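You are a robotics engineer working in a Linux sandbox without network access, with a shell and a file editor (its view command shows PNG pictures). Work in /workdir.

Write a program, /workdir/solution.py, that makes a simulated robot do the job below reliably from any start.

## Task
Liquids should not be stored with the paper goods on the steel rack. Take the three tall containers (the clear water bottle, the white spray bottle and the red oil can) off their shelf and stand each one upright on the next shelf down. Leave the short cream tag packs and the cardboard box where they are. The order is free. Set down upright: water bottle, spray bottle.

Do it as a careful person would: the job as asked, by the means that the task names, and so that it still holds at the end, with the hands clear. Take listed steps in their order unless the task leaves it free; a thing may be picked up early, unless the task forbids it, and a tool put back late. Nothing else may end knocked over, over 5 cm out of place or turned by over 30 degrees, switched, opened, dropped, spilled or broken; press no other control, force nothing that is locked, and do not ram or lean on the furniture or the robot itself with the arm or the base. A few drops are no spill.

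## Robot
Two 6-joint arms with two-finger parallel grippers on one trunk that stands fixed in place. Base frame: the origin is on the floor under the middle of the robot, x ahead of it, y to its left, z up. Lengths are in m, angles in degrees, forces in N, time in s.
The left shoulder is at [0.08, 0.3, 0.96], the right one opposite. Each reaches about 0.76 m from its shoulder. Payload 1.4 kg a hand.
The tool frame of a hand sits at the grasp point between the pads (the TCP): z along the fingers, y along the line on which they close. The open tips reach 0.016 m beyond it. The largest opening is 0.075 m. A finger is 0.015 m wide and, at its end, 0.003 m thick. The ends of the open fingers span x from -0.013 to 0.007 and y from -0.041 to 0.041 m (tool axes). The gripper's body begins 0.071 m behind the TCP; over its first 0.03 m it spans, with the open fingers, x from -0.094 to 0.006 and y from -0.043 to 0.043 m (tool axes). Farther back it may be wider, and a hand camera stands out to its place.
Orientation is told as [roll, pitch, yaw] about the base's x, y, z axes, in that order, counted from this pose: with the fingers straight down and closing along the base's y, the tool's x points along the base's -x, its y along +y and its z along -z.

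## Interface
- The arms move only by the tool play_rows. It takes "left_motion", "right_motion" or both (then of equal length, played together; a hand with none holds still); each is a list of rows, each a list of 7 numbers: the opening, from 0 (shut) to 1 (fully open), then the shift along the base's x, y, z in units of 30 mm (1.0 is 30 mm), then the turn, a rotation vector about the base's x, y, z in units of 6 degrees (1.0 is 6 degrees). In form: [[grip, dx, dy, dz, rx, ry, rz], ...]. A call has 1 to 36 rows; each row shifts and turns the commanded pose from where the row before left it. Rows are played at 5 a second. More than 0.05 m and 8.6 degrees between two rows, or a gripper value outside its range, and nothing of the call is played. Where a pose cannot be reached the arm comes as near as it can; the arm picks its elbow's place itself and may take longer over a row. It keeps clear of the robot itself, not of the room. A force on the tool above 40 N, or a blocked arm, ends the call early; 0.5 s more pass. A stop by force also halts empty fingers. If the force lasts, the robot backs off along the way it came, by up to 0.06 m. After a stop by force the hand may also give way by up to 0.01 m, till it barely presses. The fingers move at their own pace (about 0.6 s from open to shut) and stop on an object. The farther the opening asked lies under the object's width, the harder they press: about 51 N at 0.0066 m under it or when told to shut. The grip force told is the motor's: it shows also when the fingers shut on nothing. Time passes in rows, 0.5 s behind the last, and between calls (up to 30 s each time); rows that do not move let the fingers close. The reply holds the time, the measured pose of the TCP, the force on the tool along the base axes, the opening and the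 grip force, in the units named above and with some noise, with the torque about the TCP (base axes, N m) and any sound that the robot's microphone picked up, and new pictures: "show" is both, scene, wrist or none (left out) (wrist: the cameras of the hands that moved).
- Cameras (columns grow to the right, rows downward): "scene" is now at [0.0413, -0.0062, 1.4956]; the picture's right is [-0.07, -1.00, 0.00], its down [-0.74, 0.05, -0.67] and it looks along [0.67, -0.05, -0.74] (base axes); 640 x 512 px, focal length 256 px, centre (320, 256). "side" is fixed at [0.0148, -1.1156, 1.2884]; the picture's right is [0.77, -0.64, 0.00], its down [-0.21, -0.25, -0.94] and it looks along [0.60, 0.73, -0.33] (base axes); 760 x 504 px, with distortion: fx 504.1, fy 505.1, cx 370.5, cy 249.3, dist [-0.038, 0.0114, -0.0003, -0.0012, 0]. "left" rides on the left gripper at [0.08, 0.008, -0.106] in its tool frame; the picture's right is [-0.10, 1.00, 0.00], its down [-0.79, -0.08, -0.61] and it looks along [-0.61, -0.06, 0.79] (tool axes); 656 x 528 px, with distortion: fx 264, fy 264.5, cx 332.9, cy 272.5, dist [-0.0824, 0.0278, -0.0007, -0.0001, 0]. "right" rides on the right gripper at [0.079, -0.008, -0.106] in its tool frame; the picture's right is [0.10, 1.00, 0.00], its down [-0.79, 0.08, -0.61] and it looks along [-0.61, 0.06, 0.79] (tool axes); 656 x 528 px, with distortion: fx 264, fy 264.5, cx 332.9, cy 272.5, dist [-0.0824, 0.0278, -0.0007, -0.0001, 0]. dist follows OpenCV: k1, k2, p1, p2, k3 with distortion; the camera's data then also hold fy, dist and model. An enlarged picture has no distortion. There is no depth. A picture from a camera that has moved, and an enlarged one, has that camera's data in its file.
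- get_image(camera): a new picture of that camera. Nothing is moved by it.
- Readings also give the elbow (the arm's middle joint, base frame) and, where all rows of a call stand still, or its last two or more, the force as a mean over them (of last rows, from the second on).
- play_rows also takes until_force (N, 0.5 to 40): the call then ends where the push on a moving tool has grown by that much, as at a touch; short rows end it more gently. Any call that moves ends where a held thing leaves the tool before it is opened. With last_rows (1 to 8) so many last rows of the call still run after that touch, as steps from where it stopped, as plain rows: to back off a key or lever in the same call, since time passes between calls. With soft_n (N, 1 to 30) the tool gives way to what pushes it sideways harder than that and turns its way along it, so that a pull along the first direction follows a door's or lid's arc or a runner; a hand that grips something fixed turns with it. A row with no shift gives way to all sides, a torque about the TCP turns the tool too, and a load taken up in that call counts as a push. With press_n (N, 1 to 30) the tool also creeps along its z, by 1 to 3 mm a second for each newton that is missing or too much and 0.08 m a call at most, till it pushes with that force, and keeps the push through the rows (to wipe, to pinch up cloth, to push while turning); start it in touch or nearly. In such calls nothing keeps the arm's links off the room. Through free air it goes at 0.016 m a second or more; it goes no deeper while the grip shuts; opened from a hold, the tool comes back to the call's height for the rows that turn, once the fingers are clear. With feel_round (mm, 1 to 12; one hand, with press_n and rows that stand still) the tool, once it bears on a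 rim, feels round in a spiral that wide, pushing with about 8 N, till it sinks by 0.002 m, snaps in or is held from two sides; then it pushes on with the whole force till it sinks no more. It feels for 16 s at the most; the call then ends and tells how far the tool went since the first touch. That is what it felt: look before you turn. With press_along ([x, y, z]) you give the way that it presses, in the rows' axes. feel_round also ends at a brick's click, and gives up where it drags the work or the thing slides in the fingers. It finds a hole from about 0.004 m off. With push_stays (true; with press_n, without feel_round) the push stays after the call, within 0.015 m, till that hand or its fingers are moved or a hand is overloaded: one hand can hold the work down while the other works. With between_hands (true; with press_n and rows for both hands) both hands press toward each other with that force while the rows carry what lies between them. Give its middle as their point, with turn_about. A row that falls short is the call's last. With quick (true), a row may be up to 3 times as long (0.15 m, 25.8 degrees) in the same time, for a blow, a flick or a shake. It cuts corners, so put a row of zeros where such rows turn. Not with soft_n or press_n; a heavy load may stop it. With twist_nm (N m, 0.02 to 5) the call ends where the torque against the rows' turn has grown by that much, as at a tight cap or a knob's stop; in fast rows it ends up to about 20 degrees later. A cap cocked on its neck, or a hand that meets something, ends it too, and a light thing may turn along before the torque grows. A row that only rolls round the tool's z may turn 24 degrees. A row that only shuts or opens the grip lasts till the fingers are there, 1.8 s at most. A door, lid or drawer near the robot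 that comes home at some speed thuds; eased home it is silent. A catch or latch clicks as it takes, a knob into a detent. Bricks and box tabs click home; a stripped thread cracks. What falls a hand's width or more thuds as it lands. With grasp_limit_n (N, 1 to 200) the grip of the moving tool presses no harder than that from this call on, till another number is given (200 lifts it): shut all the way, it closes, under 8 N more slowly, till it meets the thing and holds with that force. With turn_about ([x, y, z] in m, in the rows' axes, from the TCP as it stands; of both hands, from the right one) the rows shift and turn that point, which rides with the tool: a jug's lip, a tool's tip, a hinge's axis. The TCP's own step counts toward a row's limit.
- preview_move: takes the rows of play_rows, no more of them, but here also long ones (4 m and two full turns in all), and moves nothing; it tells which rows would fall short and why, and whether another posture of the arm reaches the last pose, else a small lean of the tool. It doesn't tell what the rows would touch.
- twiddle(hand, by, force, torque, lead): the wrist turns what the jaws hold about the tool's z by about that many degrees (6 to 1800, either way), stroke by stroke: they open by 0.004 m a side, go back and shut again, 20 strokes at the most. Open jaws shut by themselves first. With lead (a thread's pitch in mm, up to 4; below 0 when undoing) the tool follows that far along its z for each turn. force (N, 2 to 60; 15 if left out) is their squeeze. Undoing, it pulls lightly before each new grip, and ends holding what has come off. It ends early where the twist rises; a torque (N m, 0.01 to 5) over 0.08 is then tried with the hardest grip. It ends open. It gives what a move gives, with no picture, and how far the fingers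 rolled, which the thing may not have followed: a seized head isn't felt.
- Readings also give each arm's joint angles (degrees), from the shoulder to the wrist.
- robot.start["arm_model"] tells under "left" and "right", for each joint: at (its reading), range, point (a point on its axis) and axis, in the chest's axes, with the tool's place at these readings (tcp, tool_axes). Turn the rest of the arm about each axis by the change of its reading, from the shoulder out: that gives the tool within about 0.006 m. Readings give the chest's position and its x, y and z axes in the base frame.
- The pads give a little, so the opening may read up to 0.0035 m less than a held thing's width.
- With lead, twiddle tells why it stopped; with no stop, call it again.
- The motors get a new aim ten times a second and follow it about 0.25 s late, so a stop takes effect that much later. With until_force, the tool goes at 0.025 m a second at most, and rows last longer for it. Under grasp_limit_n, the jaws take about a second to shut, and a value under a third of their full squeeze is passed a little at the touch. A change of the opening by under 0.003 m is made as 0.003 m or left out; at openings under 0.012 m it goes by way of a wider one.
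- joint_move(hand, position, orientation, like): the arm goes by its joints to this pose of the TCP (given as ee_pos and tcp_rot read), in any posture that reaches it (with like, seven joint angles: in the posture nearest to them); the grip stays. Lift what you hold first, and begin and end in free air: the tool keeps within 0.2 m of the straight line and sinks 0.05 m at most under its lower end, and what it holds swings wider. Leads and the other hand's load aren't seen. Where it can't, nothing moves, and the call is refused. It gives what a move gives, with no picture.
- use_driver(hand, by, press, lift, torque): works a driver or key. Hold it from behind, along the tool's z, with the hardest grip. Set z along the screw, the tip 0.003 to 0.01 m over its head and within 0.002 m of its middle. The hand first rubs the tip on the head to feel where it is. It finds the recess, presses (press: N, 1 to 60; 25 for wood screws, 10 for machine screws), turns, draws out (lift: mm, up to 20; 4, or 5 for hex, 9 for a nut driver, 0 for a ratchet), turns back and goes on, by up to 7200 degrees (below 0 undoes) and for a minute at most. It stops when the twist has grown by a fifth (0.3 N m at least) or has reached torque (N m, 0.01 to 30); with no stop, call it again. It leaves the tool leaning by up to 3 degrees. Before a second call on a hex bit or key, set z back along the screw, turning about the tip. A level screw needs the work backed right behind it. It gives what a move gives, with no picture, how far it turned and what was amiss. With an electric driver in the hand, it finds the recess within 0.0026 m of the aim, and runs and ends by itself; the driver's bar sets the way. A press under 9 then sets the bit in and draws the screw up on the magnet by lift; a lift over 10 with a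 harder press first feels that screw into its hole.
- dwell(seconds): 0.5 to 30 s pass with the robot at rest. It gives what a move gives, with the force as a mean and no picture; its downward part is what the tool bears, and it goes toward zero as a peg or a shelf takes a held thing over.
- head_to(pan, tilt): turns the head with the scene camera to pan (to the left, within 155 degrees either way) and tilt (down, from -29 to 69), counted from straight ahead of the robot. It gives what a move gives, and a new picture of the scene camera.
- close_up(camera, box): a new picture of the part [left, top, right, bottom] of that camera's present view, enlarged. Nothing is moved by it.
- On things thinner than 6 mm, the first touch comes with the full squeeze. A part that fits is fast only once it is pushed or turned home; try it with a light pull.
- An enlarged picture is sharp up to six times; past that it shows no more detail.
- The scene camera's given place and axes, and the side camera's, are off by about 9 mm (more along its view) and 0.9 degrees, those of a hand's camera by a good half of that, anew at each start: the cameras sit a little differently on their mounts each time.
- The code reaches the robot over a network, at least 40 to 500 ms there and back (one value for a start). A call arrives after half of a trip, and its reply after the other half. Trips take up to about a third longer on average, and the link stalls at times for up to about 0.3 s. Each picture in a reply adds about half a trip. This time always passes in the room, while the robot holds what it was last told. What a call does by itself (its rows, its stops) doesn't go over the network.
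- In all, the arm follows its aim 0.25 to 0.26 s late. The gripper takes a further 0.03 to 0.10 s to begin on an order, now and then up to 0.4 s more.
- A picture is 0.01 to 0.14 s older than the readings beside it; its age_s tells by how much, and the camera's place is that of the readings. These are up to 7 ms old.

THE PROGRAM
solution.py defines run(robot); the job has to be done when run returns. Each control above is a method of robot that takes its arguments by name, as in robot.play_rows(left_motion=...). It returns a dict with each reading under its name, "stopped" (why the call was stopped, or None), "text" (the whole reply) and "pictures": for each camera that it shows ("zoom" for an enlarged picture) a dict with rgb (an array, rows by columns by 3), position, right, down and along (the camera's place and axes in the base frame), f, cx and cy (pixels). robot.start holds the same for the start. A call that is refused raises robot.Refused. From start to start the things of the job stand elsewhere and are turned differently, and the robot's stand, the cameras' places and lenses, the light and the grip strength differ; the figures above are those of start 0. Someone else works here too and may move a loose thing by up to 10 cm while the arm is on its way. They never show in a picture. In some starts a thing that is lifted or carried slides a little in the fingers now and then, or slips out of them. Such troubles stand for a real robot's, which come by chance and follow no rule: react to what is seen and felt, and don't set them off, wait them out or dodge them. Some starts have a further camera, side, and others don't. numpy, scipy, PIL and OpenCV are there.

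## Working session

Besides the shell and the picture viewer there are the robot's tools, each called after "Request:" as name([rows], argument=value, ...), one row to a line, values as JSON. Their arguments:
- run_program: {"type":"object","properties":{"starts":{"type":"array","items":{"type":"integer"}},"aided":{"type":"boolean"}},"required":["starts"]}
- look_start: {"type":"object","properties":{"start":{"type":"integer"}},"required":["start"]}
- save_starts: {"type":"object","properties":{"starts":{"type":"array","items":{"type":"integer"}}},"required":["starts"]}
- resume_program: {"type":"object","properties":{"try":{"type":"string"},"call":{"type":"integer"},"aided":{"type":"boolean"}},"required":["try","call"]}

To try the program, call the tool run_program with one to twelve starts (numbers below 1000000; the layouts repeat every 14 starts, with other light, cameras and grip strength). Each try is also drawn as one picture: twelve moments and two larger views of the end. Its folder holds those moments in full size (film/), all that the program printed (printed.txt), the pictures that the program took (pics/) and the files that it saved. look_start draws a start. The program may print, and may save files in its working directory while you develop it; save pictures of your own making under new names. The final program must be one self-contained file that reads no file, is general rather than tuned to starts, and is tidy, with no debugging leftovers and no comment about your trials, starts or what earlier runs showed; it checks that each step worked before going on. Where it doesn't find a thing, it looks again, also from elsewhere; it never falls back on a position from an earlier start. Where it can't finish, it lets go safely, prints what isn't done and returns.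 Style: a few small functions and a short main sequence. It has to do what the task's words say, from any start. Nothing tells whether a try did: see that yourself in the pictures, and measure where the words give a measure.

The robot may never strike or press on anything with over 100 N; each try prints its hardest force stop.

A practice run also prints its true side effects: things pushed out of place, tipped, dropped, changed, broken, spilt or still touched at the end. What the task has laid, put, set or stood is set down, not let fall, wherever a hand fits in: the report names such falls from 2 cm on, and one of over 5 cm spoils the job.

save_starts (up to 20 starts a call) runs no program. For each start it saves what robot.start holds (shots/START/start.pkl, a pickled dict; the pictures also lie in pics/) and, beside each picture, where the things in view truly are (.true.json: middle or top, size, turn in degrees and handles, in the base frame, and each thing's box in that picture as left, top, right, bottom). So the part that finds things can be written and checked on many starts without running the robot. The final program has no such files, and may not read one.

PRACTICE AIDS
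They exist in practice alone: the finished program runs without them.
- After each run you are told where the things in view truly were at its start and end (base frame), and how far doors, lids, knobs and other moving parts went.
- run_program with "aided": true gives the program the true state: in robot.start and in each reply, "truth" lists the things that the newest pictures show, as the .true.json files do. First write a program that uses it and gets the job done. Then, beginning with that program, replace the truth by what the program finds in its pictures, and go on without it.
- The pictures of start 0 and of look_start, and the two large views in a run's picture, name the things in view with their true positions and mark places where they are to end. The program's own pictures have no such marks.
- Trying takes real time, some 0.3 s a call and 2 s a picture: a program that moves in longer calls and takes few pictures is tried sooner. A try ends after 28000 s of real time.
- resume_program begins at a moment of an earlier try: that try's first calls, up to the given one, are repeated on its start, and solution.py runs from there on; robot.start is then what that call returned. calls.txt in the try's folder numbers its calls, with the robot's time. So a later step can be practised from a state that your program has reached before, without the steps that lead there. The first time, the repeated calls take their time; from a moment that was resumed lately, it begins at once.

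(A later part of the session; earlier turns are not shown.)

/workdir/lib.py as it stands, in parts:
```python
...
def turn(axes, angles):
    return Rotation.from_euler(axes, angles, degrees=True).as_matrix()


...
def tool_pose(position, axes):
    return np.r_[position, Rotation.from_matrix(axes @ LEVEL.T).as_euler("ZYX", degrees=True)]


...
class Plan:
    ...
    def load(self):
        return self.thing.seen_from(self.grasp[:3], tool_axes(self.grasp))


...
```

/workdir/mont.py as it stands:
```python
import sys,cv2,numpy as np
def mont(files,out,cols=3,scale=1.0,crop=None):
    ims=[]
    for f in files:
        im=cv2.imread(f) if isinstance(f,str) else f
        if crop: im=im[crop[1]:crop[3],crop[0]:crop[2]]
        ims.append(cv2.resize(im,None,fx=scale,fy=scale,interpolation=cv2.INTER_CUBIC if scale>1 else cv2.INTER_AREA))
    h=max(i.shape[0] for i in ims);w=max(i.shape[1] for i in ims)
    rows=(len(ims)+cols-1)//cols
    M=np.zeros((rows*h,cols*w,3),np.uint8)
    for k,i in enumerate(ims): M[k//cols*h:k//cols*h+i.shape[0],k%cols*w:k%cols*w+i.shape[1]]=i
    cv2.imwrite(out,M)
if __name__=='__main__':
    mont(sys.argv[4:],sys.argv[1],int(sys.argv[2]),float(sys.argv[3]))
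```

```bash
cd /workdir && python3 - <<'E'
import pickle,numpy as np
from lib import *
np.set_printoptions(precision=3,suppress=True,linewidth=200)
L=pickle.load(open('runs/040_start200/log.pkl','rb'))
F=pickle.load(open('runs/040_start200/fits.pkl','rb'))
def show(side,a,b):
  for e in L[a:b]:
    if side+'_ee_pos' not in e: print(e['n'],e['call']); continue
    p=tool_pose(np.array(e[side+'_ee_pos']),turn('xyz',e[side+'_tcp_rot'])*(-1,1,-1))
    rows=np.array(e.get('args',{}).get(side+'_motion',[[0]*7]))
    print(e['n'],e['call'][:5],p[:3],p[3:].round(1),'F',np.array(e[side+'_wrist_force']).round(0),'w%.1f'%(e[side+'_width']*1e3),len(rows),'sum',(rows[:,1:4].sum(0)*30).round(0),'elb',e[side+'_elbow'],e.get('stopped') or '')
show('left',21,44)
for f in F[:12]: print(f['n'],f['who'],f['foot'],f['pose'],'%.2f'%f['score'])
show('right',97,122)
for f in F:
  if 97<=f['n']<=122: print(f['n'],f['who'],f['foot'],f['pose'],'%.2f'%f['score'])
E
cat runs/040_start200/calls.txt | sed -n 25,50p | cut -c1-100; ls runs/040_start200/pics | grep png | tr '\n' ' '
```

```text
21 get_image
22 play_ [0.576 0.179 1.062] [-2.8 19.1 -0.3] F [-2.  0. -0.] w58.1 5 sum [0. 0. 0.] elb [0.1281, 0.279, 1.219] 
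23 dwell [0.576 0.179 1.062] [-2.8 19.1 -0.3] F [-3.  0.  0.] w58.1 1 sum [0 0 0] elb [0.1281, 0.279, 1.219] 
24 play_ [0.404 0.188 1.103] [-50.3  18.3   0.1] F [ 3. -1. -2.] w28.1 18 sum [-172.    7.   64.] elb [-0.005, 0.3, 1.2099] 
25 dwell [0.404 0.188 1.102] [-50.5  18.3   0.1] F [ 3.  0. -2.] w28.1 1 sum [0 0 0] elb [-0.005, 0.3, 1.2099] 
26 get_image
27 play_ [0.578 0.177 1.173] [-3.6 19.8 -1. ] F [ 3.  0. -2.] w28.1 20 sum [172.  -6.   4.] elb [0.1411, 0.276, 1.216] 
28 dwell [0.577 0.177 1.173] [-3.5 19.9 -1. ] F [-3.  1.  2.] w28.1 1 sum [0 0 0] elb [0.1411, 0.276, 1.216] 
29 get_image
30 play_ [0.554 0.183 1.164] [-3.2 27.   0.7] F [-1. -1. -0.] w28.1 6 sum [ 3. -2. 43.] elb [0.1411, 0.276, 1.216] stopped in row 5 (left hand): the arm was blocked (forearm on something outside); the commanded pose is now the measured one
31 dwell [0.554 0.183 1.164] [-3.2 27.   0.7] F [-1.  0. -0.] w28.1 1 sum [0 0 0] elb [0.1411, 0.276, 1.216] 
32 play_ [0.555 0.184 1.164] [-2.8 26.8  0.9] F [-2. -1.  1.] w36.3 3 sum [0. 0. 0.] elb [0.1411, 0.276, 1.216] 
33 dwell [0.555 0.184 1.164] [-2.8 26.8  0.9] F [-1.  0.  0.] w36.3 1 sum [0 0 0] elb [0.1411, 0.276, 1.216] 
34 play_ [0.555 0.183 1.165] [-2.8 26.7  0.9] F [-0.  0.  1.] w75.1 3 sum [0. 0. 0.] elb [0.1411, 0.276, 1.216] 
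35 dwell [0.555 0.183 1.165] [-2.8 26.7  0.9] F [-0. -1.  2.] w75.1 1 sum [0 0 0] elb [0.1411, 0.276, 1.216] 
36 get_image
37 play_ [0.508 0.191 1.163] [-3.2 25.6  0.4] F [ 4. -1.  4.] w75.1 8 sum [-56.   9.  -1.] elb [0.0881, 0.2911, 1.224] 
38 dwell [0.508 0.191 1.163] [-3.1 25.6  0.4] F [3. 0. 2.] w75.1 1 sum [0 0 0] elb [0.0881, 0.2911, 1.224] 
39 get_image
40 play_ [0.445 0.191 1.191] [-3.1 26.6  0.9] F [ 4. -1.  3.] w75.1 9 sum [-63.   1.  26.] elb [0.0469, 0.3047, 1.2222] 
41 dwell [0.445 0.191 1.191] [-3.1 26.6  0.9] F [ 3. -1.  2.] w75.1 1 sum [0 0 0] elb [0.0469, 0.3047, 1.2222] 
42 get_image
43 play_ [0.301 0.321 1.042] [-0.9 46.   0. ] F [ 2. -1.  3.] w75.1 10 sum [-143.  129. -151.] elb [-0.073, 0.281, 1.1741] 
15 realign [0.568 0.173 0.958] [ 0.466  0.185  1.081 -0.826 18.199 -0.164] 0.79
18 realign [0.576 0.185 0.946] [ 0.524  0.18   1.067 -0.599 17.778  0.094] 0.77
21 realign [0.573 0.182 0.947] [ 0.573  0.18   1.051 -0.866 17.822 -0.148] 0.79
26 deliver [0.403 0.19  0.988] [  0.403   0.188   1.093 -48.769  17.026   0.434] 0.44
26 deliver [0.417 0.17  0.915] [  0.403   0.188   1.093 -48.769  17.026   0.434] 0.55
26 carry [0.417 0.17  0.915] [  0.403   0.188   1.093 -48.769  17.026   0.434] 0.65
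29 stand_up [0.59  0.174 0.985] [ 0.576  0.177  1.163 -1.768 18.602 -0.711] 0.69
36 let_go [0.534 0.192 0.948] [ 0.554  0.183  1.155 -1.088 25.414  1.157] 0.59
39 let_go [0.523 0.191 0.946] [ 0.507  0.191  1.154 -1.393 24.324  0.733] 0.73
42 let_go [0.523 0.19  0.949] [ 0.443  0.191  1.181 -1.39  25.314  1.153] 0.79
54 realign [0.633 0.025 0.948] [  0.522   0.059   1.12  -21.084  -4.767   0.094] 0.85
57 realign [0.631 0.021 0.945] [  0.584   0.039   1.135 -20.665  -7.088   0.162] 0.87
97 get_image
98 play_ [0.528 0.194 1.065] [27.7 14.6  1.1] F [-6. -4. -0.] w59.2 5 sum [0. 0. 0.] elb [0.197, -0.128, 1.132] 
99 dwell [0.528 0.194 1.065] [27.7 14.6  1.1] F [-4. -4.  0.] w59.2 1 sum [0 0 0] elb [0.197, -0.128, 1.132] 
100 play_ [0.503 0.184 1.158] [34.5  7.6  3.4] F [-1. -1.  0.] w30.7 21 sum [-149. -138.    8.] elb [0.1759, -0.1549, 1.1659] stopped in row 10 (right hand): the held thing left the tool; the commanded pose is now the measured one
101 dwell [0.502 0.184 1.158] [34.6  7.5  3.5] F [-0.  1.  0.] w30.7 1 sum [0 0 0] elb [0.1759, -0.1549, 1.1659] 
102 get_image
103 play_ [0.501 0.183 1.194] [34.8  6.8  3.8] F [-4. -4. -6.] w31.1 10 sum [-3. -4. 87.] elb [0.185, -0.1438, 1.1541] 
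104 dwell [0.501 0.183 1.194] [34.8  6.8  3.8] F [-3. -5. -7.] w31.1 1 sum [0 0 0] elb [0.185, -0.1438, 1.1541] 
105 play_ [0.506 0.184 1.196] [33.4  7.6  3.4] F [ 3.  4. -2.] w31.1 11 sum [ 27.  15. -93.] elb [0.1988, -0.126, 1.129] 
106 dwell [0.506 0.184 1.196] [33.4  7.6  3.4] F [ 1.  1. -4.] w30.7 1 sum [0 0 0] elb [0.1988, -0.126, 1.129] 
107 get_image
108 play_ [0.505 0.184 1.188] [33.3  8.8  3. ] F [ 5.  5. -1.] w30.7 7 sum [-21. -11.  43.] elb [0.1971, -0.1268, 1.1321] 
109 dwell [0.505 0.184 1.188] [33.3  8.8  3. ] F [ 5.  5. -2.] w30.7 1 sum [0 0 0] elb [0.1971, -0.1268, 1.1321] 
110 play_ [0.502 0.18  1.237] [33.6  1.7  5.3] F [2. 2. 0.] w38.9 3 sum [0. 0. 0.] elb [0.198, -0.126, 1.1301] 
111 dwell [0.501 0.18  1.237] [33.5  1.7  5.3] F [2. 2. 0.] w38.9 1 sum [0 0 0] elb [0.198, -0.126, 1.1311] 
112 play_ [0.502 0.18  1.238] [33.3  1.4  5.4] F [ 1.  1. -1.] w74.7 3 sum [0. 0. 0.] elb [0.1971, -0.1281, 1.1328] 
113 dwell [0.502 0.18  1.238] [33.3  1.4  5.4] F [ 2.  1. -1.] w74.7 1 sum [0 0 0] elb [0.1971, -0.1281, 1.1328] 
114 get_image
115 play_ [0.47  0.135 1.217] [33.3  1.2  5.5] F [4. 4. 2.] w74.7 9 sum [-31. -43. -26.] elb [0.1348, -0.2071, 1.2051] 
116 dwell [0.47  0.135 1.217] [33.3  1.2  5.5] F [4. 4. 2.] w74.7 1 sum [0 0 0] elb [0.1348, -0.2071, 1.2051] 
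117 get_image
118 play_ [0.42  0.107 1.227] [33.2  4.6  5.4] F [ 1.  1. -1.] w74.7 8 sum [-51. -29.   5.] elb [0.1018, -0.2419, 1.219] 
119 dwell [0.419 0.107 1.226] [33.3  4.9  5.3] F [2. 2. 0.] w74.7 1 sum [0 0 0] elb [0.1018, -0.2419, 1.219] 
120 get_image
121 play_ [ 0.3   -0.326  1.05 ] [-2.  44.9  1.3] F [ 2.  3. -1.] w74.7 18 sum [-118. -430. -184.] elb [-0.0748, -0.2788, 1.1721] 
97 realign [0.528 0.192 0.947] [ 0.527  0.196  1.052 29.424 13.729 -0.097] 0.76
102 deliver [0.515 0.193 1.024] [ 0.502  0.188  1.147 35.908  6.613  2.252] 0.24
102 deliver [0.512 0.189 0.948] [ 0.502  0.188  1.147 35.908  6.613  2.252] 0.58
102 carry [0.512 0.189 0.948] [ 0.502  0.188  1.147 35.908  6.613  2.252] 0.58
102 carry [0.514 0.191 0.948] [ 0.502  0.188  1.147 35.908  6.613  2.252] 0.61
107 stand_up [0.519 0.19  0.985] [ 0.505  0.187  1.184 34.703  6.661  2.146] 0.58
107 stand_up [0.518 0.189 0.984] [ 0.505  0.187  1.184 34.703  6.661  2.146] 0.63
114 let_go [0.518 0.186 0.948] [ 0.501  0.183  1.227 34.546  0.471  4.199] 0.65
117 let_go [0.513 0.187 0.949] [ 0.47   0.139  1.205 34.537  0.281  4.244] 0.73
120 let_go [0.508 0.189 0.95 ] [ 0.418  0.11   1.214 34.606  3.984  4.047] 0.83
25 59.1 s dwell
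26 59.5 s get_image
27 66.1 s play_rows
28 67.5 s dwell
29 67.8 s get_image
30 70.0 s play_rows
31 71.3 s dwell
32 72.8 s play_rows
33 74.1 s dwell
34 75.9 s play_rows
35 77.3 s dwell
36 77.6 s get_image
37 81.2 s play_rows
38 82.5 s dwell
39 82.9 s get_image
40 86.5 s play_rows
41 87.8 s dwell
42 88.2 s get_image
43 92.4 s play_rows
44 93.7 s dwell
45 95.0 s head_to
46 97.5 s close_up
47 99.3 s close_up
48 101.1 s close_up
49 114.6 s play_rows
50 115.9 s dwell
000_left.png 000_right.png 000_scene.png 000_side.png 006_scene.png 007_scene.png 008_zoom.png 009_zoom.png 010_zoom.png 014_zoom.png 015_zoom.png 016_zoom.png 017_left.png 021_left.png 025_left.png 032_left.png 036_left.png 045_left.png 049_left.png 053_left.png 057_scene.png 058_zoom.png 059_zoom.png 060_zoom.png 065_zoom.png 066_zoom.png 067_zoom.png 068_left.png 072_left.png 075_left.png 082_left.png 086_left.png 094_left.png 097_left.png 101_left.png 105_scene.png 106_zoom.png 107_zoom.png 111_zoom.png 112_zoom.png 113_right.png 116_right.png 120_right.png 126_right.png 131_right.png 139_right.png 143_right.png 146_right.png 149_scene.png 150_zoom.png 151_zoom.png 155_zoom.png 156_zoom.png 157_left.png 160_left.png 163_left.png 169_left.png 173_left.png 180_left.png 184_left.png 187_left.png 190_scene.png 191_zoom.png 194_zoom.png 195_left.png 198_left.png 202_left.png 207_left.png 211_left.png 218_left.png 221_left.png 225_left.png 228_scene.png 231_left.png 
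```

```bash
cd /workdir && python3 - <<'E'
import pickle,numpy as np
np.set_printoptions(precision=2,suppress=True,linewidth=200)
L=pickle.load(open('runs/040_start200/log.pkl','rb'))
for n in (27,30,105,108):
    print(n,[k for k in L[n] if not k.startswith(('left','right'))]); print(L[n]['text'][:900]); a=L[n]['args']; print(np.array(a.get('left_motion') or a.get('right_motion')).T)
E
python3 mont.py v/m.png 2 1 runs/040_start200/pics/032_left.png runs/040_start200/pics/036_left.png runs/040_start200/pics/045_left.png runs/040_start200/pics/131_right.png; ls runs/040_start200/film
```

```text
27 ['n', 'call', 'tag', 'stopped', 'text', 'clock', 'the left forearm leant on something, up to 15 N', 'chest position', 'chest axes', 'head pan, tilt', 'pics', 'args']
clock: 66.1
left_ee_pos: [0.5776, 0.1773, 1.1735]
left_tcp_rot: [-2.9, -70.2, -0.5]
left_wrist_force: [2.8, 0.5, -1.7]
left_wrist_torque: [-0.13, -0.71, 0.0]
left_width: 0.0281
left_gripper_force: 52.1
left_joint angles: [16.7, 14.1, 0.0, 71.0, 25.2, 102.4, 5.6]
left_elbow: [0.1411, 0.276, 1.216]
right_ee_pos: [0.2986, -0.321, 1.0293]
right_tcp_rot: [-0.5, -44.1, -0.2]
right_wrist_force: [0.0, 0.4, 0.3]
right_wrist_torque: [0.02, 0.04, -0.01]
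right_width: 0.0751
right_gripper_force: 0.0
right_joint angles: [-7.0, -37.3, 0.0, 126.7, 46.6, 85.7, -4.9]
right_elbow: [-0.0791, -0.283, 1.1701]
left joints allow a turn about the tool's z of: [120.0, -110.0]
the left forearm leant on something, up to 15 N
chest position: [-0.0004, 0.0, 0.9599]
chest axes: [[1.0, 0.0, 0.0004], [0.0, 1.0, -0.0001], [-0.0004, 0.0001, 1.0]]
head pan, tilt: [0.1, 46.1]
[[ 0.    0.    0.    0.    0.    0.    0.    0.    0.    0.    0.    0.    0.    0.    0.    0.    0.    0.    0.    0.  ]
 [-0.01 -0.03 -0.04  0.66  0.67  0.66  0.66  0.65  0.64  0.57  0.35  0.35  0.34  0.23  0.1   0.1   0.06 -0.09 -0.09 -0.03]
 [ 0.    0.    0.   -0.12 -0.13 -0.13 -0.12 -0.12 -0.12 -0.05  0.16  0.16  0.16  0.08 -0.01 -0.01 -0.    0.01  0.01  0.01]
 [ 0.26  0.77  1.03  0.35  0.33  0.31  0.29  0.26  0.24  0.08 -0.36 -0.37 -0.37 -0.36 -0.34 -0.34 -0.41 -0.62 -0.46 -0.15]
 [ 0.    0.    0.    0.01 -0.01 -0.03 -0.05 -0.05 -0.06 -0.06 -0.07 -0.07 -0.07 -0.03  0.    0.    0.04  0.16  0.12  0.04]
 [ 0.    0.    0.    0.04  0.08  0.12  0.15  0.18  0.21  0.18  0.01  0.01  0.01  0.01 -0.   -0.    0.13  0.55  0.41  0.14]
 [-0.   -0.    0.    0.9   0.92  0.91  0.9   0.9   0.89  0.81  0.57  0.57  0.57  0.29 -0.   -0.   -0.01 -0.02 -0.02 -0.01]]
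30 ['n', 'call', 'tag', 'stopped', 'text', 'clock', 'the left forearm leant on something, up to 32 N', 'chest position', 'chest axes', 'head pan, tilt', 'stops so far', 'stopped in row 5 (left hand)', 'pics', 'args']
clock: 70.0
left_ee_pos: [0.5543, 0.1827, 1.1638]
left_tcp_rot: [1.4, -63.0, -4.8]
left_wrist_force: [-0.7, -0.7, -0.1]
left_wrist_torque: [-0.09, -0.37, -0.03]
left_width: 0.0281
left_gripper_force: 52.1
left_joint angles: [16.8, 14.1, 0.0, 67.1, 36.5, 102.1, 5.6]
left_elbow: [0.1411, 0.276, 1.216]
right_ee_pos: [0.2986, -0.3211, 1.0293]
right_tcp_rot: [-0.5, -44.1, -0.2]
right_wrist_force: [0.9, 0.7, 0.5]
right_wrist_torque: [0.0, -0.02, 0.04]
right_width: 0.0751
right_gripper_force: 0.0
right_joint angles: [-7.0, -37.3, 0.0, 126.7, 46.7, 85.8, -4.9]
right_elbow: [-0.0791, -0.283, 1.1701]
left joints allow a turn about the tool's z of: [120.0, -110.0]
the left forearm leant on something, up to 32 N
chest position: [-0.0002, 0.0, 0.9599]
chest axes: [[1.0, 0.0, 0.0002], [0.0, 1.0, 0.0], [-0.0002, 0.0, 1.0]]
head pan, tilt: [0.1, 46.1]
stops so far: 1
stopped in row 5 (left hand): the ar
[[ 0.    0.    0.    0.    0.    0.  ]
 [ 0.01  0.02  0.02  0.02  0.02  0.01]
 [-0.   -0.01 -0.01 -0.01 -0.01 -0.  ]
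 [ 0.09  0.27  0.35  0.35  0.27  0.09]
 [ 0.    0.    0.    0.    0.    0.  ]
 [ 0.    0.    0.    0.    0.    0.  ]
 [ 0.    0.    0.    0.    0.    0.  ]]
105 ['n', 'call', 'tag', 'stopped', 'text', 'clock', 'chest position', 'chest axes', 'head pan, tilt', 'stops so far', 'pics', 'args']
clock: 233.5
left_ee_pos: [0.3069, 0.3252, 1.0396]
left_tcp_rot: [0.4, -44.4, -5.9]
left_wrist_force: [0.0, -0.3, 0.0]
left_wrist_torque: [0.01, 0.02, 0.0]
left_width: 0.0536
left_gripper_force: 0.0
left_joint angles: [-11.4, -34.3, 0.0, 123.1, 48.0, 78.3, -12.5]
left_elbow: [-0.066, 0.274, 1.1781]
right_ee_pos: [0.5058, 0.1839, 1.1962]
right_tcp_rot: [24.1, -81.7, 9.1]
right_wrist_force: [3.0, 3.6, -1.9]
right_wrist_torque: [-0.03, 0.04, 0.04]
right_width: 0.0311
right_gripper_force: 53.4
right_joint angles: [51.4, 50.1, 0.0, 19.4, 28.5, 107.9, 5.9]
right_elbow: [0.1988, -0.126, 1.129]
right hand out of reach, approached as far as the arm can: row 3 (row 3: the arm is stretched; short by 0.007 m and 3.0 degrees)
right joints allow a turn about the tool's z of: [110.0, 0.0]
chest position: [0.0001, 0.0, 0.9599]
chest axes: [[1.0, 0.0, -0.0001], [0.0, 1.0, 0.0], [0.0001, 0.0, 1.0]]
head p
[[ 0.    0.    0.    0.    0.    0.    0.    0.    0.    0.    0.  ]
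 [ 0.05  0.15  0.21  0.21  0.09  0.09  0.09  0.03  0.01 -0.01 -0.  ]
 [ 0.02  0.05  0.08  0.08  0.06  0.06  0.06  0.05  0.03  0.01  0.  ]
 [-0.02 -0.07 -0.04 -0.05 -0.34 -0.35 -0.35 -0.59 -0.65 -0.49 -0.16]
 [-0.08 -0.25 -0.33 -0.32 -0.   -0.   -0.   -0.31 -0.4  -0.3  -0.1 ]
 [ 0.08  0.25  0.34  0.35 -0.   -0.   -0.    0.26  0.33  0.25  0.08]
 [-0.09 -0.26 -0.35 -0.34 -0.    0.    0.    0.02  0.02  0.02  0.01]]
108 ['n', 'call', 'tag', 'stopped', 'text', 'clock', 'chest position', 'chest axes', 'head pan, tilt', 'stops so far', 'pics', 'args']
clock: 238.0
left_ee_pos: [0.3069, 0.3251, 1.0396]
left_tcp_rot: [0.4, -44.4, -5.9]
left_wrist_force: [0.1, 1.0, -0.5]
left_wrist_torque: [-0.01, -0.02, 0.01]
left_width: 0.0536
left_gripper_force: 0.1
left_joint angles: [-11.4, -34.3, 0.0, 123.1, 48.0, 78.3, -12.5]
left_elbow: [-0.066, 0.274, 1.1781]
right_ee_pos: [0.5049, 0.1845, 1.1878]
right_tcp_rot: [18.5, -80.7, 14.6]
right_wrist_force: [5.1, 5.0, -1.4]
right_wrist_torque: [0.02, 0.03, 0.08]
right_width: 0.0307
right_gripper_force: 53.3
right_joint angles: [51.5, 49.5, 0.0, 21.5, 28.3, 107.9, 5.8]
right_elbow: [0.1971, -0.1268, 1.1321]
right hand out of reach, approached as far as the arm can: row 3 (row 3: the arm is stretched; short by 0.011 m and 0.0 degrees)
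right joints allow a turn about the tool's z of: [110.0, 0.0]
chest position: [0.0001, 0.0, 0.9599]
chest axes: [[1.0, 0.0, -0.0001], [0.0, 1.0, 0.0], [0.0001, 0.0, 1.0]]
h
[[ 0.    0.    0.    0.    0.    0.    0.  ]
 [-0.04 -0.11 -0.14 -0.14 -0.14 -0.11 -0.04]
 [-0.02 -0.06 -0.07 -0.07 -0.07 -0.06 -0.02]
 [ 0.07  0.22  0.29  0.29  0.29  0.22  0.07]
 [ 0.    0.    0.    0.    0.    0.    0.  ]
 [ 0.    0.    0.    0.    0.    0.    0.  ]
 [ 0.    0.    0.    0.    0.    0.    0.  ]]
00_0s.png
01_32s.png
02_52s.png
03_77s.png
04_95s.png
05_135s.png
06_161s.png
07_200s.png
08_251s.png
09_312s.png
10_364s.png
11_430s.png
```

```bash
cd /workdir && head -16 runs/040_start207/dev.txt | cut -c1-150; grep -A8 "=> None" runs/040_start209/dev.txt | cut -c1-150; grep -A6 "=> None" runs/040_start203/dev.txt | cut -c1-150; grep -l "far as the arm" runs/*/dev.txt | wc -l;  grep -c "far as the arm" runs/02[5-9]*/dev.txt runs/03*/dev.txt | grep -v ":0"; python3 - <<'E'
import pickle,glob,numpy as np
z=[]
for d in sorted(glob.glob('runs/02[5-8]_*')+glob.glob('runs/03[79]_*')+glob.glob('runs/040_*')):
    try: F=pickle.load(open(d+'/fits.pkl','rb')); L=pickle.load(open(d+'/log.pkl','rb'))
    except Exception: continue
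    for a,b in zip(F,F[1:]):
        if a['who']=='stand_up' and b['who']=='let_go':
            lv=.948 if a['foot'][2]>.75 else .524
            z.append((a['foot'][2]-lv,b['foot'][2]-lv,d[5:],a['kind'],lv))
    for e in L:
        for k in e:
            if 'leant' in k: print(d,e['n'],k)
z.sort()
print(len(z)); print(np.percentile([x[0] for x in z],[0,2,10,50,90,98,100]))
for x in z[:4]+z[-8:]: print('%.3f %.3f'%x[:2],*x[2:])
E
```

```text
rack 0.68 [ 0.444 -0.202 -0.004]
  zoom water bottle 0.69 [0.694 0.054] -2 
  zoom spray bottle 0.72 [ 0.624 -0.12 ] -16 
  zoom oil can      0.76 [ 0.637 -0.249] 12 
PLAN oil can right (-0.078, 0.183) [  0.561  -0.266   1.131   1.242   2.    -90.   ] cost 2.9 end [  0.607  -0.195 -30.      8.   ] 8.7s
  still 13 water bottle in view 1.00 sc 0.70 [  0   0   0]
  still 14 spray bottle in view 1.00 sc 0.72 [  0   0   0]
  still 15 oil can      in view 1.00 sc 0.74 [  0   0  -0]
   15 realign  sc 0.77 d [ 49   9 -36  -2   6   1] lean 6 err [ -0  -0   2   0   0   0] w75.0 
  close_in False [-110  -3   6   0   0   0] bias [  0   0   0   0   0   0]
  => None
  zoom water bottle 0.70 [0.694 0.054] -1 
  zoom spray bottle 0.72 [ 0.623 -0.12 ] -17 
  zoom oil can      0.74 [ 0.637 -0.249] 12 
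PLAN spray bottle left (-0.004, 0.188) [  0.62   -0.119   1.136 -16.622 -10.      0.   ] cost 3.6 end [  0.641  -0.044 -60.     -4.   ] 9.8s
  still 27 water bottle in view 1.00 sc 0.71 [ -0  -0   0]
  => None
  zoom water bottle 0.72 [0.7   0.121] 3 
  zoom oil can      0.75 [ 0.673 -0.15 ] -156 
PLAN oil can right (0.003, 0.105) [ 0.67  -0.151  1.053 12.143 24.     0.   ] cost 3.2 end [ 0.589 -0.212 30.    24.   ] 8.6s
  still 74 water bottle in view 1.00 sc 0.72 [ -0  -0   0]
  still 75 oil can      in view 0.71 sc 0.80 [ -0  -1  -0]
   75 realign  sc 0.70 d [  4   1  -2  -0   0   0] lean 0 err [ -5  -2  -3  -0   1   0] w74.9 
   78 realign  sc 0.72 d [ -2  -2   1  -0   0  -0] lean 0 err [ -1   1  -0   0   0   0] w74.9 
   81 realign  sc 0.71 d [ -3  -1  -0  -0  -0  -0] lean 0 err [  2   3   7   0  -1  -0] w74.9 
  => None
  zoom oil can      0.75 [ 0.626 -0.05 ] 3 
  zoom water bottle 0.73 [0.529 0.131] -1 
  zoom spray bottle 0.71 [0.642 0.128] 174 
PLAN oil can left (-0.078, 0.183) [ 0.548 -0.054  1.131  2.812  2.    90.   ] cost 2.0 end [  0.615  -0.142 -60.      2.   ] 8.4s
  still 38 oil can      in view 0.79 sc 0.74 [ -0  -1  -0]
  still 39 water bottle in view 1.00 sc 0.72 [ -0   0   0]
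1
runs/037_start157 246 the left forearm leant on something, up to 34 N
runs/040_start200 27 the left forearm leant on something, up to 15 N
runs/040_start200 28 the left forearm leant on something, up to 10 N
runs/040_start200 30 the left forearm leant on something, up to 32 N
runs/040_start200 31 the left forearm leant on something, up to 6 N
runs/040_start200 32 the left forearm leant on something, up to 5 N
runs/040_start200 33 the left forearm leant on something, up to 5 N
runs/040_start200 34 the left forearm leant on something, up to 5 N
runs/040_start200 35 the left forearm leant on something, up to 4 N
runs/040_start200 37 the left forearm leant on something, up to 4 N
162
[-0.01621463 -0.00660577 -0.00458726  0.00084951  0.0048819   0.0130393
  0.03721991]
-0.016 -0.007 025_start101 oil can 0.524
-0.009 -0.009 028_start143 oil can 0.524
-0.008 -0.008 040_start206 spray bottle 0.524
-0.007 -0.006 025_start122 spray bottle 0.524
0.011 0.009 037_start123 oil can 0.524
0.012 0.009 028_start123 oil can 0.524
0.013 0.013 040_start203 oil can 0.524
0.013 -0.003 025_start115 spray bottle 0.524
0.013 0.013 025_start119 oil can 0.524
0.018 0.002 026_start123 oil can 0.524
0.036 -0.000 040_start200 water bottle 0.948
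0.037 -0.000 040_start200 water bottle 0.948
```

```bash
cd /workdir && grep -H "  zoom" runs/02[5-9]*/dev.txt runs/03*/dev.txt runs/04*/dev.txt | sed 's/runs\///; s/\/dev.txt://' | awk '{print $5,$0}' | sort -n | head -14 | cut -c1-130; grep -H "  look" runs/02[5-9]*/dev.txt runs/03*/dev.txt runs/04*/dev.txt | sed 's/runs\///; s/\/dev.txt://' | awk '{print $7,$0}' | sort -n | head -24 | cut -c1-130;  grep -H "  still" runs/02[5-9]*/dev.txt runs/03*/dev.txt runs/04*/dev.txt | sed 's/runs\///; s/\/dev.txt://' | awk '$8>0.15{print $10,$0}' | sort -n | head -8 | cut -c1-130
```

```text
0.20 025_start116  zoom spray bottle 0.20 [ 0.465 -0.694] 115 T [-131 -690 424] y-25 t0
0.24 040_start205  zoom oil can      0.24 [ 0.454 -0.697] 121 
0.25 026_start138  zoom oil can      0.25 [ 0.448 -0.591] 126 T [-150 -435 424] y165 t0
0.45 040_start204  zoom oil can      0.45 [ 0.464 -0.792] -30 
0.60 028_start146  zoom spray bottle 0.60 [0.56  0.113] 147 T [ -4   2   0] y-1 t0
0.61 040_start202  zoom spray bottle 0.61 [0.559 0.118] 144 
0.63 025_start118  zoom spray bottle 0.63 [0.579 0.104] 147 T [ 15  -7   0] y-1 t0
0.63 040_start200  zoom water bottle 0.63 [0.515 0.184] 12 
0.64 025_start121  zoom spray bottle 0.64 [0.642 0.032] 36 T [ -8   1  -0] y3 t0
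0.64 025_start121  zoom spray bottle 0.64 [0.642 0.032] 36 T [ -8   1  -0] y3 t0
0.64 025_start121  zoom spray bottle 0.64 [0.642 0.032] 37 T [ -8   1  -0] y4 t0
0.64 028_start141  zoom spray bottle 0.64 [0.714 0.102] 29 T [  1  -7   0] y0 t0
0.64 028_start141  zoom spray bottle 0.64 [0.714 0.102] 30 T [  1  -7   0] y1 t0
0.64 037_start123  zoom water bottle 0.64 [0.696 0.052] -3 T [-11  -2   0] y0 t0
0.08 025_start101  look 61 0.9 water bottle 0.08 [ 0.495 -0.493] 0 T [-154 -671 424] y0 t0
0.11 025_start101  look 63 0.9 water bottle 0.11 [ 0.605 -0.259] 1 T [-44 -437 424] y0 t0
0.11 028_start142  look 144 0.9 spray bottle 0.11 [0.573 0.362] -119 T [173 201 1056] y-95 t91
0.13 028_start142  look 139 0.9 spray bottle 0.13 [ 0.497 -0.671] 113 T [ 97 -831 1056] y137 t91
0.14 028_start157  look 133 0.9 oil can      0.14 [0.539 0.275] 159 T [-141 387 424] y-143 t0
0.14 028_start157  look 138 0.9 oil can      0.14 [ 0.539 -0.283] -162 T [-141 -172 424] y-104 t0
0.14 037_start143  look 224 0.9 spray bottle 0.14 [ 0.476 -0.549] 112 T [-267 -770 424] y-179 t0
0.15 028_start142  look 85 0.9 spray bottle 0.15 [ 0.425 -0.594] -75 T [ 25 -755 1056] y-51 t91
0.15 037_start101  look 346 0.9 spray bottle 0.15 [ 0.472 -0.531] 113 T [-155 -254 531] y-84 t91
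0.15 037_start101  look 351 0.9 spray bottle 0.15 [0.493 0.407] -173 T [-135 685 531] y-10 t91
0.17 037_start143  look 229 0.9 spray bottle 0.17 [0.516 0.441] -81 T [-226 221 424] y-12 t0
0.18 028_start157  look 128 0.5 oil can      0.18 [ 0.604 -0.495] -9 T [-76 -383   0] y49 t0
0.19 028_start142  look 90 0.9 spray bottle 0.19 [0.527 0.41 ] -147 T [127 249 1056] y-123 t91
0.21 037_start143  look 219 0.5 spray bottle 0.21 [0.608 0.244] -117 T [-135  24   0] y-48 t0
0.23 028_start157  look 123 0.5 oil can      0.23 [ 0.656 -0.068] 130 T [-24  43   0] y-172 t0
0.23 037_start101  look 336 0.5 spray bottle 0.23 [0.641 0.273] 12 T [ 14 550 107] y175 t91
0.23 037_start101  look 341 0.5 spray bottle 0.23 [0.597 0.255] -127 T [-30 532 107] y36 t91
0.24 025_start101  look 59 0.5 water bottle 0.24 [0.58  0.206] -0 T [-69  28  -0] y0 t0
0.24 028_start142  look 80 0.5 spray bottle 0.24 [0.62  0.314] -115 T [220 153 632] y-91 t91
0.25 028_start142  look 129 0.5 spray bottle 0.25 [0.631 0.306] 20 T [232 146 632] y44 t91
0.26 028_start142  look 75 0.5 spray bottle 0.26 [0.631 0.306] 21 T [232 146 632] y45 t91
0.31 028_start142  look 134 0.5 spray bottle 0.31 [0.616 0.307] 68 T [216 147 632] y92 t91
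0.35 037_start143  look 214 0.5 spray bottle 0.35 [0.762 0.212] 111 T [ 20  -8  -0] y-180 t0
0.38 025_start101  look 57 0.5 water bottle 0.38 [0.612 0.109] -4 T [-37 -69  -0] y0 t0
0.40 037_start157  still 55 oil can      in view 0.48 sc 0.40 [ -1   0   0]
0.42 028_start157  still 52 oil can      in view 0.47 sc 0.42 [  1  -0   0]
0.43 037_start101  still 54 oil can      in view 0.55 sc 0.43 [ -0   0  -0]
0.54 040_start202  still 87 oil can      in view 0.68 sc 0.54 [ -1   0   0]
0.56 026_start127  still 62 spray bottle in view 0.56 sc 0.56 shifted 0.27 0.20 -0.00 0.06 0.19 0.07
0.57 026_start138  still 55 oil can      in view 0.72 sc 0.57 shifted 0.31 0.30 0.27 0.22 0.17 0.31
0.58 028_start143  still 15 water bottle in view 0.54 sc 0.58 [  0  -0   0]
0.58 040_start206  still 90 spray bottle in view 0.28 sc 0.58 [ -5  -1  -0]
```

```bash
cd /workdir && cat t2.py; cat force.py; grep -h "^PLAN spray" runs/040*/dev.txt runs/028*/dev.txt | cut -c1-130; ls shots | tr '\n' ' '
```

```text
# offline planner over layouts and reading errors:  t2.py SEED STARTS..
from lib import *
import json,time,sys
np.set_printoptions(linewidth=250,precision=3,suppress=True)
class Dummy(Hand):
    def __init__(s,side,bias): s.side,s.bias=side,bias
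def biases(rng):
    t=rng.normal()
    return np.array([.012*t,0,-.022*t,0,3.5*t,0])+rng.normal(size=6)*(.010,.006,.007,2.5,1,2.5)
def job(front,mid,things,cl,B,show):
    F=surroundings(front,mid,cl); worst=0
    for _ in range(3):
        t0=time.time()
        rooms={s:Room(Dummy(s,B[s]),front,F,tuple(things)) for s in SIDE}
        p=best_plan(rooms,[t for t in things if t.is_up],[])
        if p is None: return 'NONE '+str([(t.kind.name,t.foot[:2],round(t.yaw)) for t in things if t.is_up])+str({s:(B[s]*[1e3,1e3,1e3,1,1,1]).round() for s in B})
        room=rooms[p.side]; o=room.without(p.thing.kind); held=p.load
        P=resample(p.way[2:-2],.008); cc=o.clearance(P,held); end=p.way[-1]
        things=list(o.things)+[held.moved(end[:3],tool_axes(end))]
        show.append('%s%s%d %.1f g%.0f s%.0f %.2f %.2f'%(p.thing.kind.name[0].upper(),p.side[0],p.thing.kind.grips.index(p.grip),p.cost,1000*cc.min(),room.hand.arm(P).spare(held).min(),*things[-1].foot[:2]))
    return ''
if __name__=='__main__':
  seed=int(sys.argv[1])
  for st in map(int,sys.argv[2:]):
    front,mid,things,cl=from_truth(json.load(open(f'shots/{st}/pics/000_scene.true.json'))['things'])
    rng=np.random.default_rng(seed*100+st); B={s:biases(rng)*(seed>0) for s in SIDE}; show=[]; t0=time.time()
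    r=job(front,mid,things,cl,B,show)
    print('%2d'%st,'pitch %2.0f %2.0f'%(B['left'][4],B['right'][4]),' | '.join('%-22s'%x for x in show),r,'%.0fs'%(time.time()-t0),flush=True)
# force.py LO HI LAG: dev variant that moves only the spray bottle, with |offset| between LO and HI
import sys
lo,hi,lag=sys.argv[1:4]
open('solution.py','w').write(open('final.py').read()+f'''
LAG={lag}
_grasps=grasps
def grasps(room,thing,failed):
    for p in _grasps(room,thing,failed):
        if thing.kind is SPRAY and len(failed)<2 and {lo}<=abs(wrapped(p.grasp[3]-thing.yaw-180))<={hi}: yield p
'''+open('src/spy.py').read())
PLAN spray bottle left (0, 0.188) [  0.63    0.021   1.136 -20.908  -6.      0.   ] cost 1.9 end [ 0.648 -0.03   0.    -6.   ] 8.5
PLAN spray bottle right (0, 0.188) [ 0.591 -0.02   1.136 -4.274 -6.     0.   ] cost 2.3 end [ 0.603  0.095 15.     0.   ] 9.5s
PLAN spray bottle right (0, 0.188) [ 0.559  0.118  1.136 -1.403 -6.     0.   ] cost 2.5 end [ 0.606  0.125 15.     0.   ] 9.6s
PLAN spray bottle left (0, 0.188) [ 0.642  0.128  1.136 -0.254 -6.     0.   ] cost 2.9 end [ 0.613 -0.025 15.     0.   ] 7.6s
PLAN spray bottle right (0, 0.188) [ 0.683 -0.045  1.136 41.094 -6.     0.   ] cost 4.6 end [ 0.677  0.035 15.     0.   ] 9.4s
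PLAN spray bottle left (0, 0.188) [  0.651   0.038   1.136 -50.835  -6.      0.   ] cost 1.9 end [ 0.625  0.06  30.    -6.   ] 8.6
PLAN spray bottle right (-0.004, 0.188) [ 0.656  0.036  1.136 31.356 -6.     0.   ] cost 2.5 end [  0.61    0.026 -15.      0.   ]
PLAN spray bottle left (-0.004, 0.188) [ 0.622  0.151  1.136  2.788 -6.     0.   ] cost 6.6 end [ 0.7    0.064 15.     0.   ] 9.0s
PLAN spray bottle left (-0.004, 0.188) [  0.62   -0.119   1.136 -16.622 -10.      0.   ] cost 3.6 end [  0.641  -0.044 -60.     -4
PLAN spray bottle right (-0.004, 0.188) [ 0.579  0.035  1.136  9.881 -6.     0.   ] cost 2.4 end [0.614 0.03  0.    0.   ] 9.0s
PLAN spray bottle right (-0.01, 0.082) [ 0.572  0.033  1.03  10.348 14.     0.   ] cost 2.4 end [ 0.588  0.03   0.    14.   ] 8.8s
PLAN spray bottle left (0, 0.188) [  0.595   0.059   1.136 -36.14   -6.      0.   ] cost 2.8 end [ 0.611 -0.03   0.     0.   ] 8.3
PLAN spray bottle right (-0.004, 0.188) [ 0.647  0.029  1.136  9.462 -6.     0.   ] cost 2.7 end [0.605 0.06  0.    0.   ] 9.1s
PLAN spray bottle left (-0.004, 0.186) [  0.706   0.108   1.134  12.396 -10.      0.   ] cost 5.1 end [ 0.665  0.063 15.    -4.   
PLAN spray bottle right (-0.004, 0.188) [  0.62   -0.12    1.136 -16.777  -6.      0.   ] cost 2.5 end [ 0.589  0.094 15.     0.  
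PLAN spray bottle right (0, 0.188) [ 0.605  0.055  1.136 -6.318 -6.     0.   ] cost 2.7 end [ 0.622  0.095 15.     0.   ] 8.2s
PLAN spray bottle right (-0.004, 0.188) [ 0.652  0.018  1.136  9.121 -6.     0.   ] cost 2.6 end [0.61 0.06 0.   0.  ] 8.3s
PLAN spray bottle left (-0.004, 0.186) [  0.71    0.1     1.134  12.45  -10.      0.   ] cost 5.8 end [ 0.61   0.003 15.    -4.   
PLAN spray bottle right (0, 0.188) [ 0.578  0.048  1.136 17.934 -6.     0.   ] cost 2.5 end [ 0.603  0.125 15.     0.   ] 8.6s
PLAN spray bottle right (0, 0.188) [  0.706   0.023   1.136  31.007 -10.      0.   ] cost 3.1 end [ 0.638  0.107 60.    -4.   ] 8.
PLAN spray bottle left (0, 0.188) [  0.642   0.018   1.136 -33.544  -6.      0.   ] cost 2.5 end [ 0.629 -0.06   0.    -6.   ] 8.8
PLAN spray bottle right (0, 0.188) [ 0.59  -0.018  1.136 -3.854 -6.     0.   ] cost 2.3 end [ 0.603  0.125 15.     0.   ] 8.8s
PLAN spray bottle right (0, 0.188) [ 0.56   0.113  1.136 -3.959 -6.     0.   ] cost 2.5 end [ 0.607  0.125 15.     0.   ] 8.4s
PLAN spray bottle left (0, 0.188) [ 0.647  0.127  1.136 -0.537 -6.     0.   ] cost 4.4 end [ 0.646  0.07  30.     0.   ] 7.6s
PLAN spray bottle left (-0.004, 0.186) [  0.712   0.108   1.134  12.859 -10.      0.   ] cost 4.7 end [ 0.643  0.033 15.    -4.   
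PLAN spray bottle left (0, 0.188) [ 0.709  0.036  1.136  1.611 -6.     0.   ] cost 4.9 end [ 0.621 -0.09   0.     0.   ] 7.5s
0 1 10 11 12 13 14 15 16 17 18 19 2 20 21 22 23 24 25 26 27 28 29 3 30 31 32 33 4 5 6 7 8 9 
```

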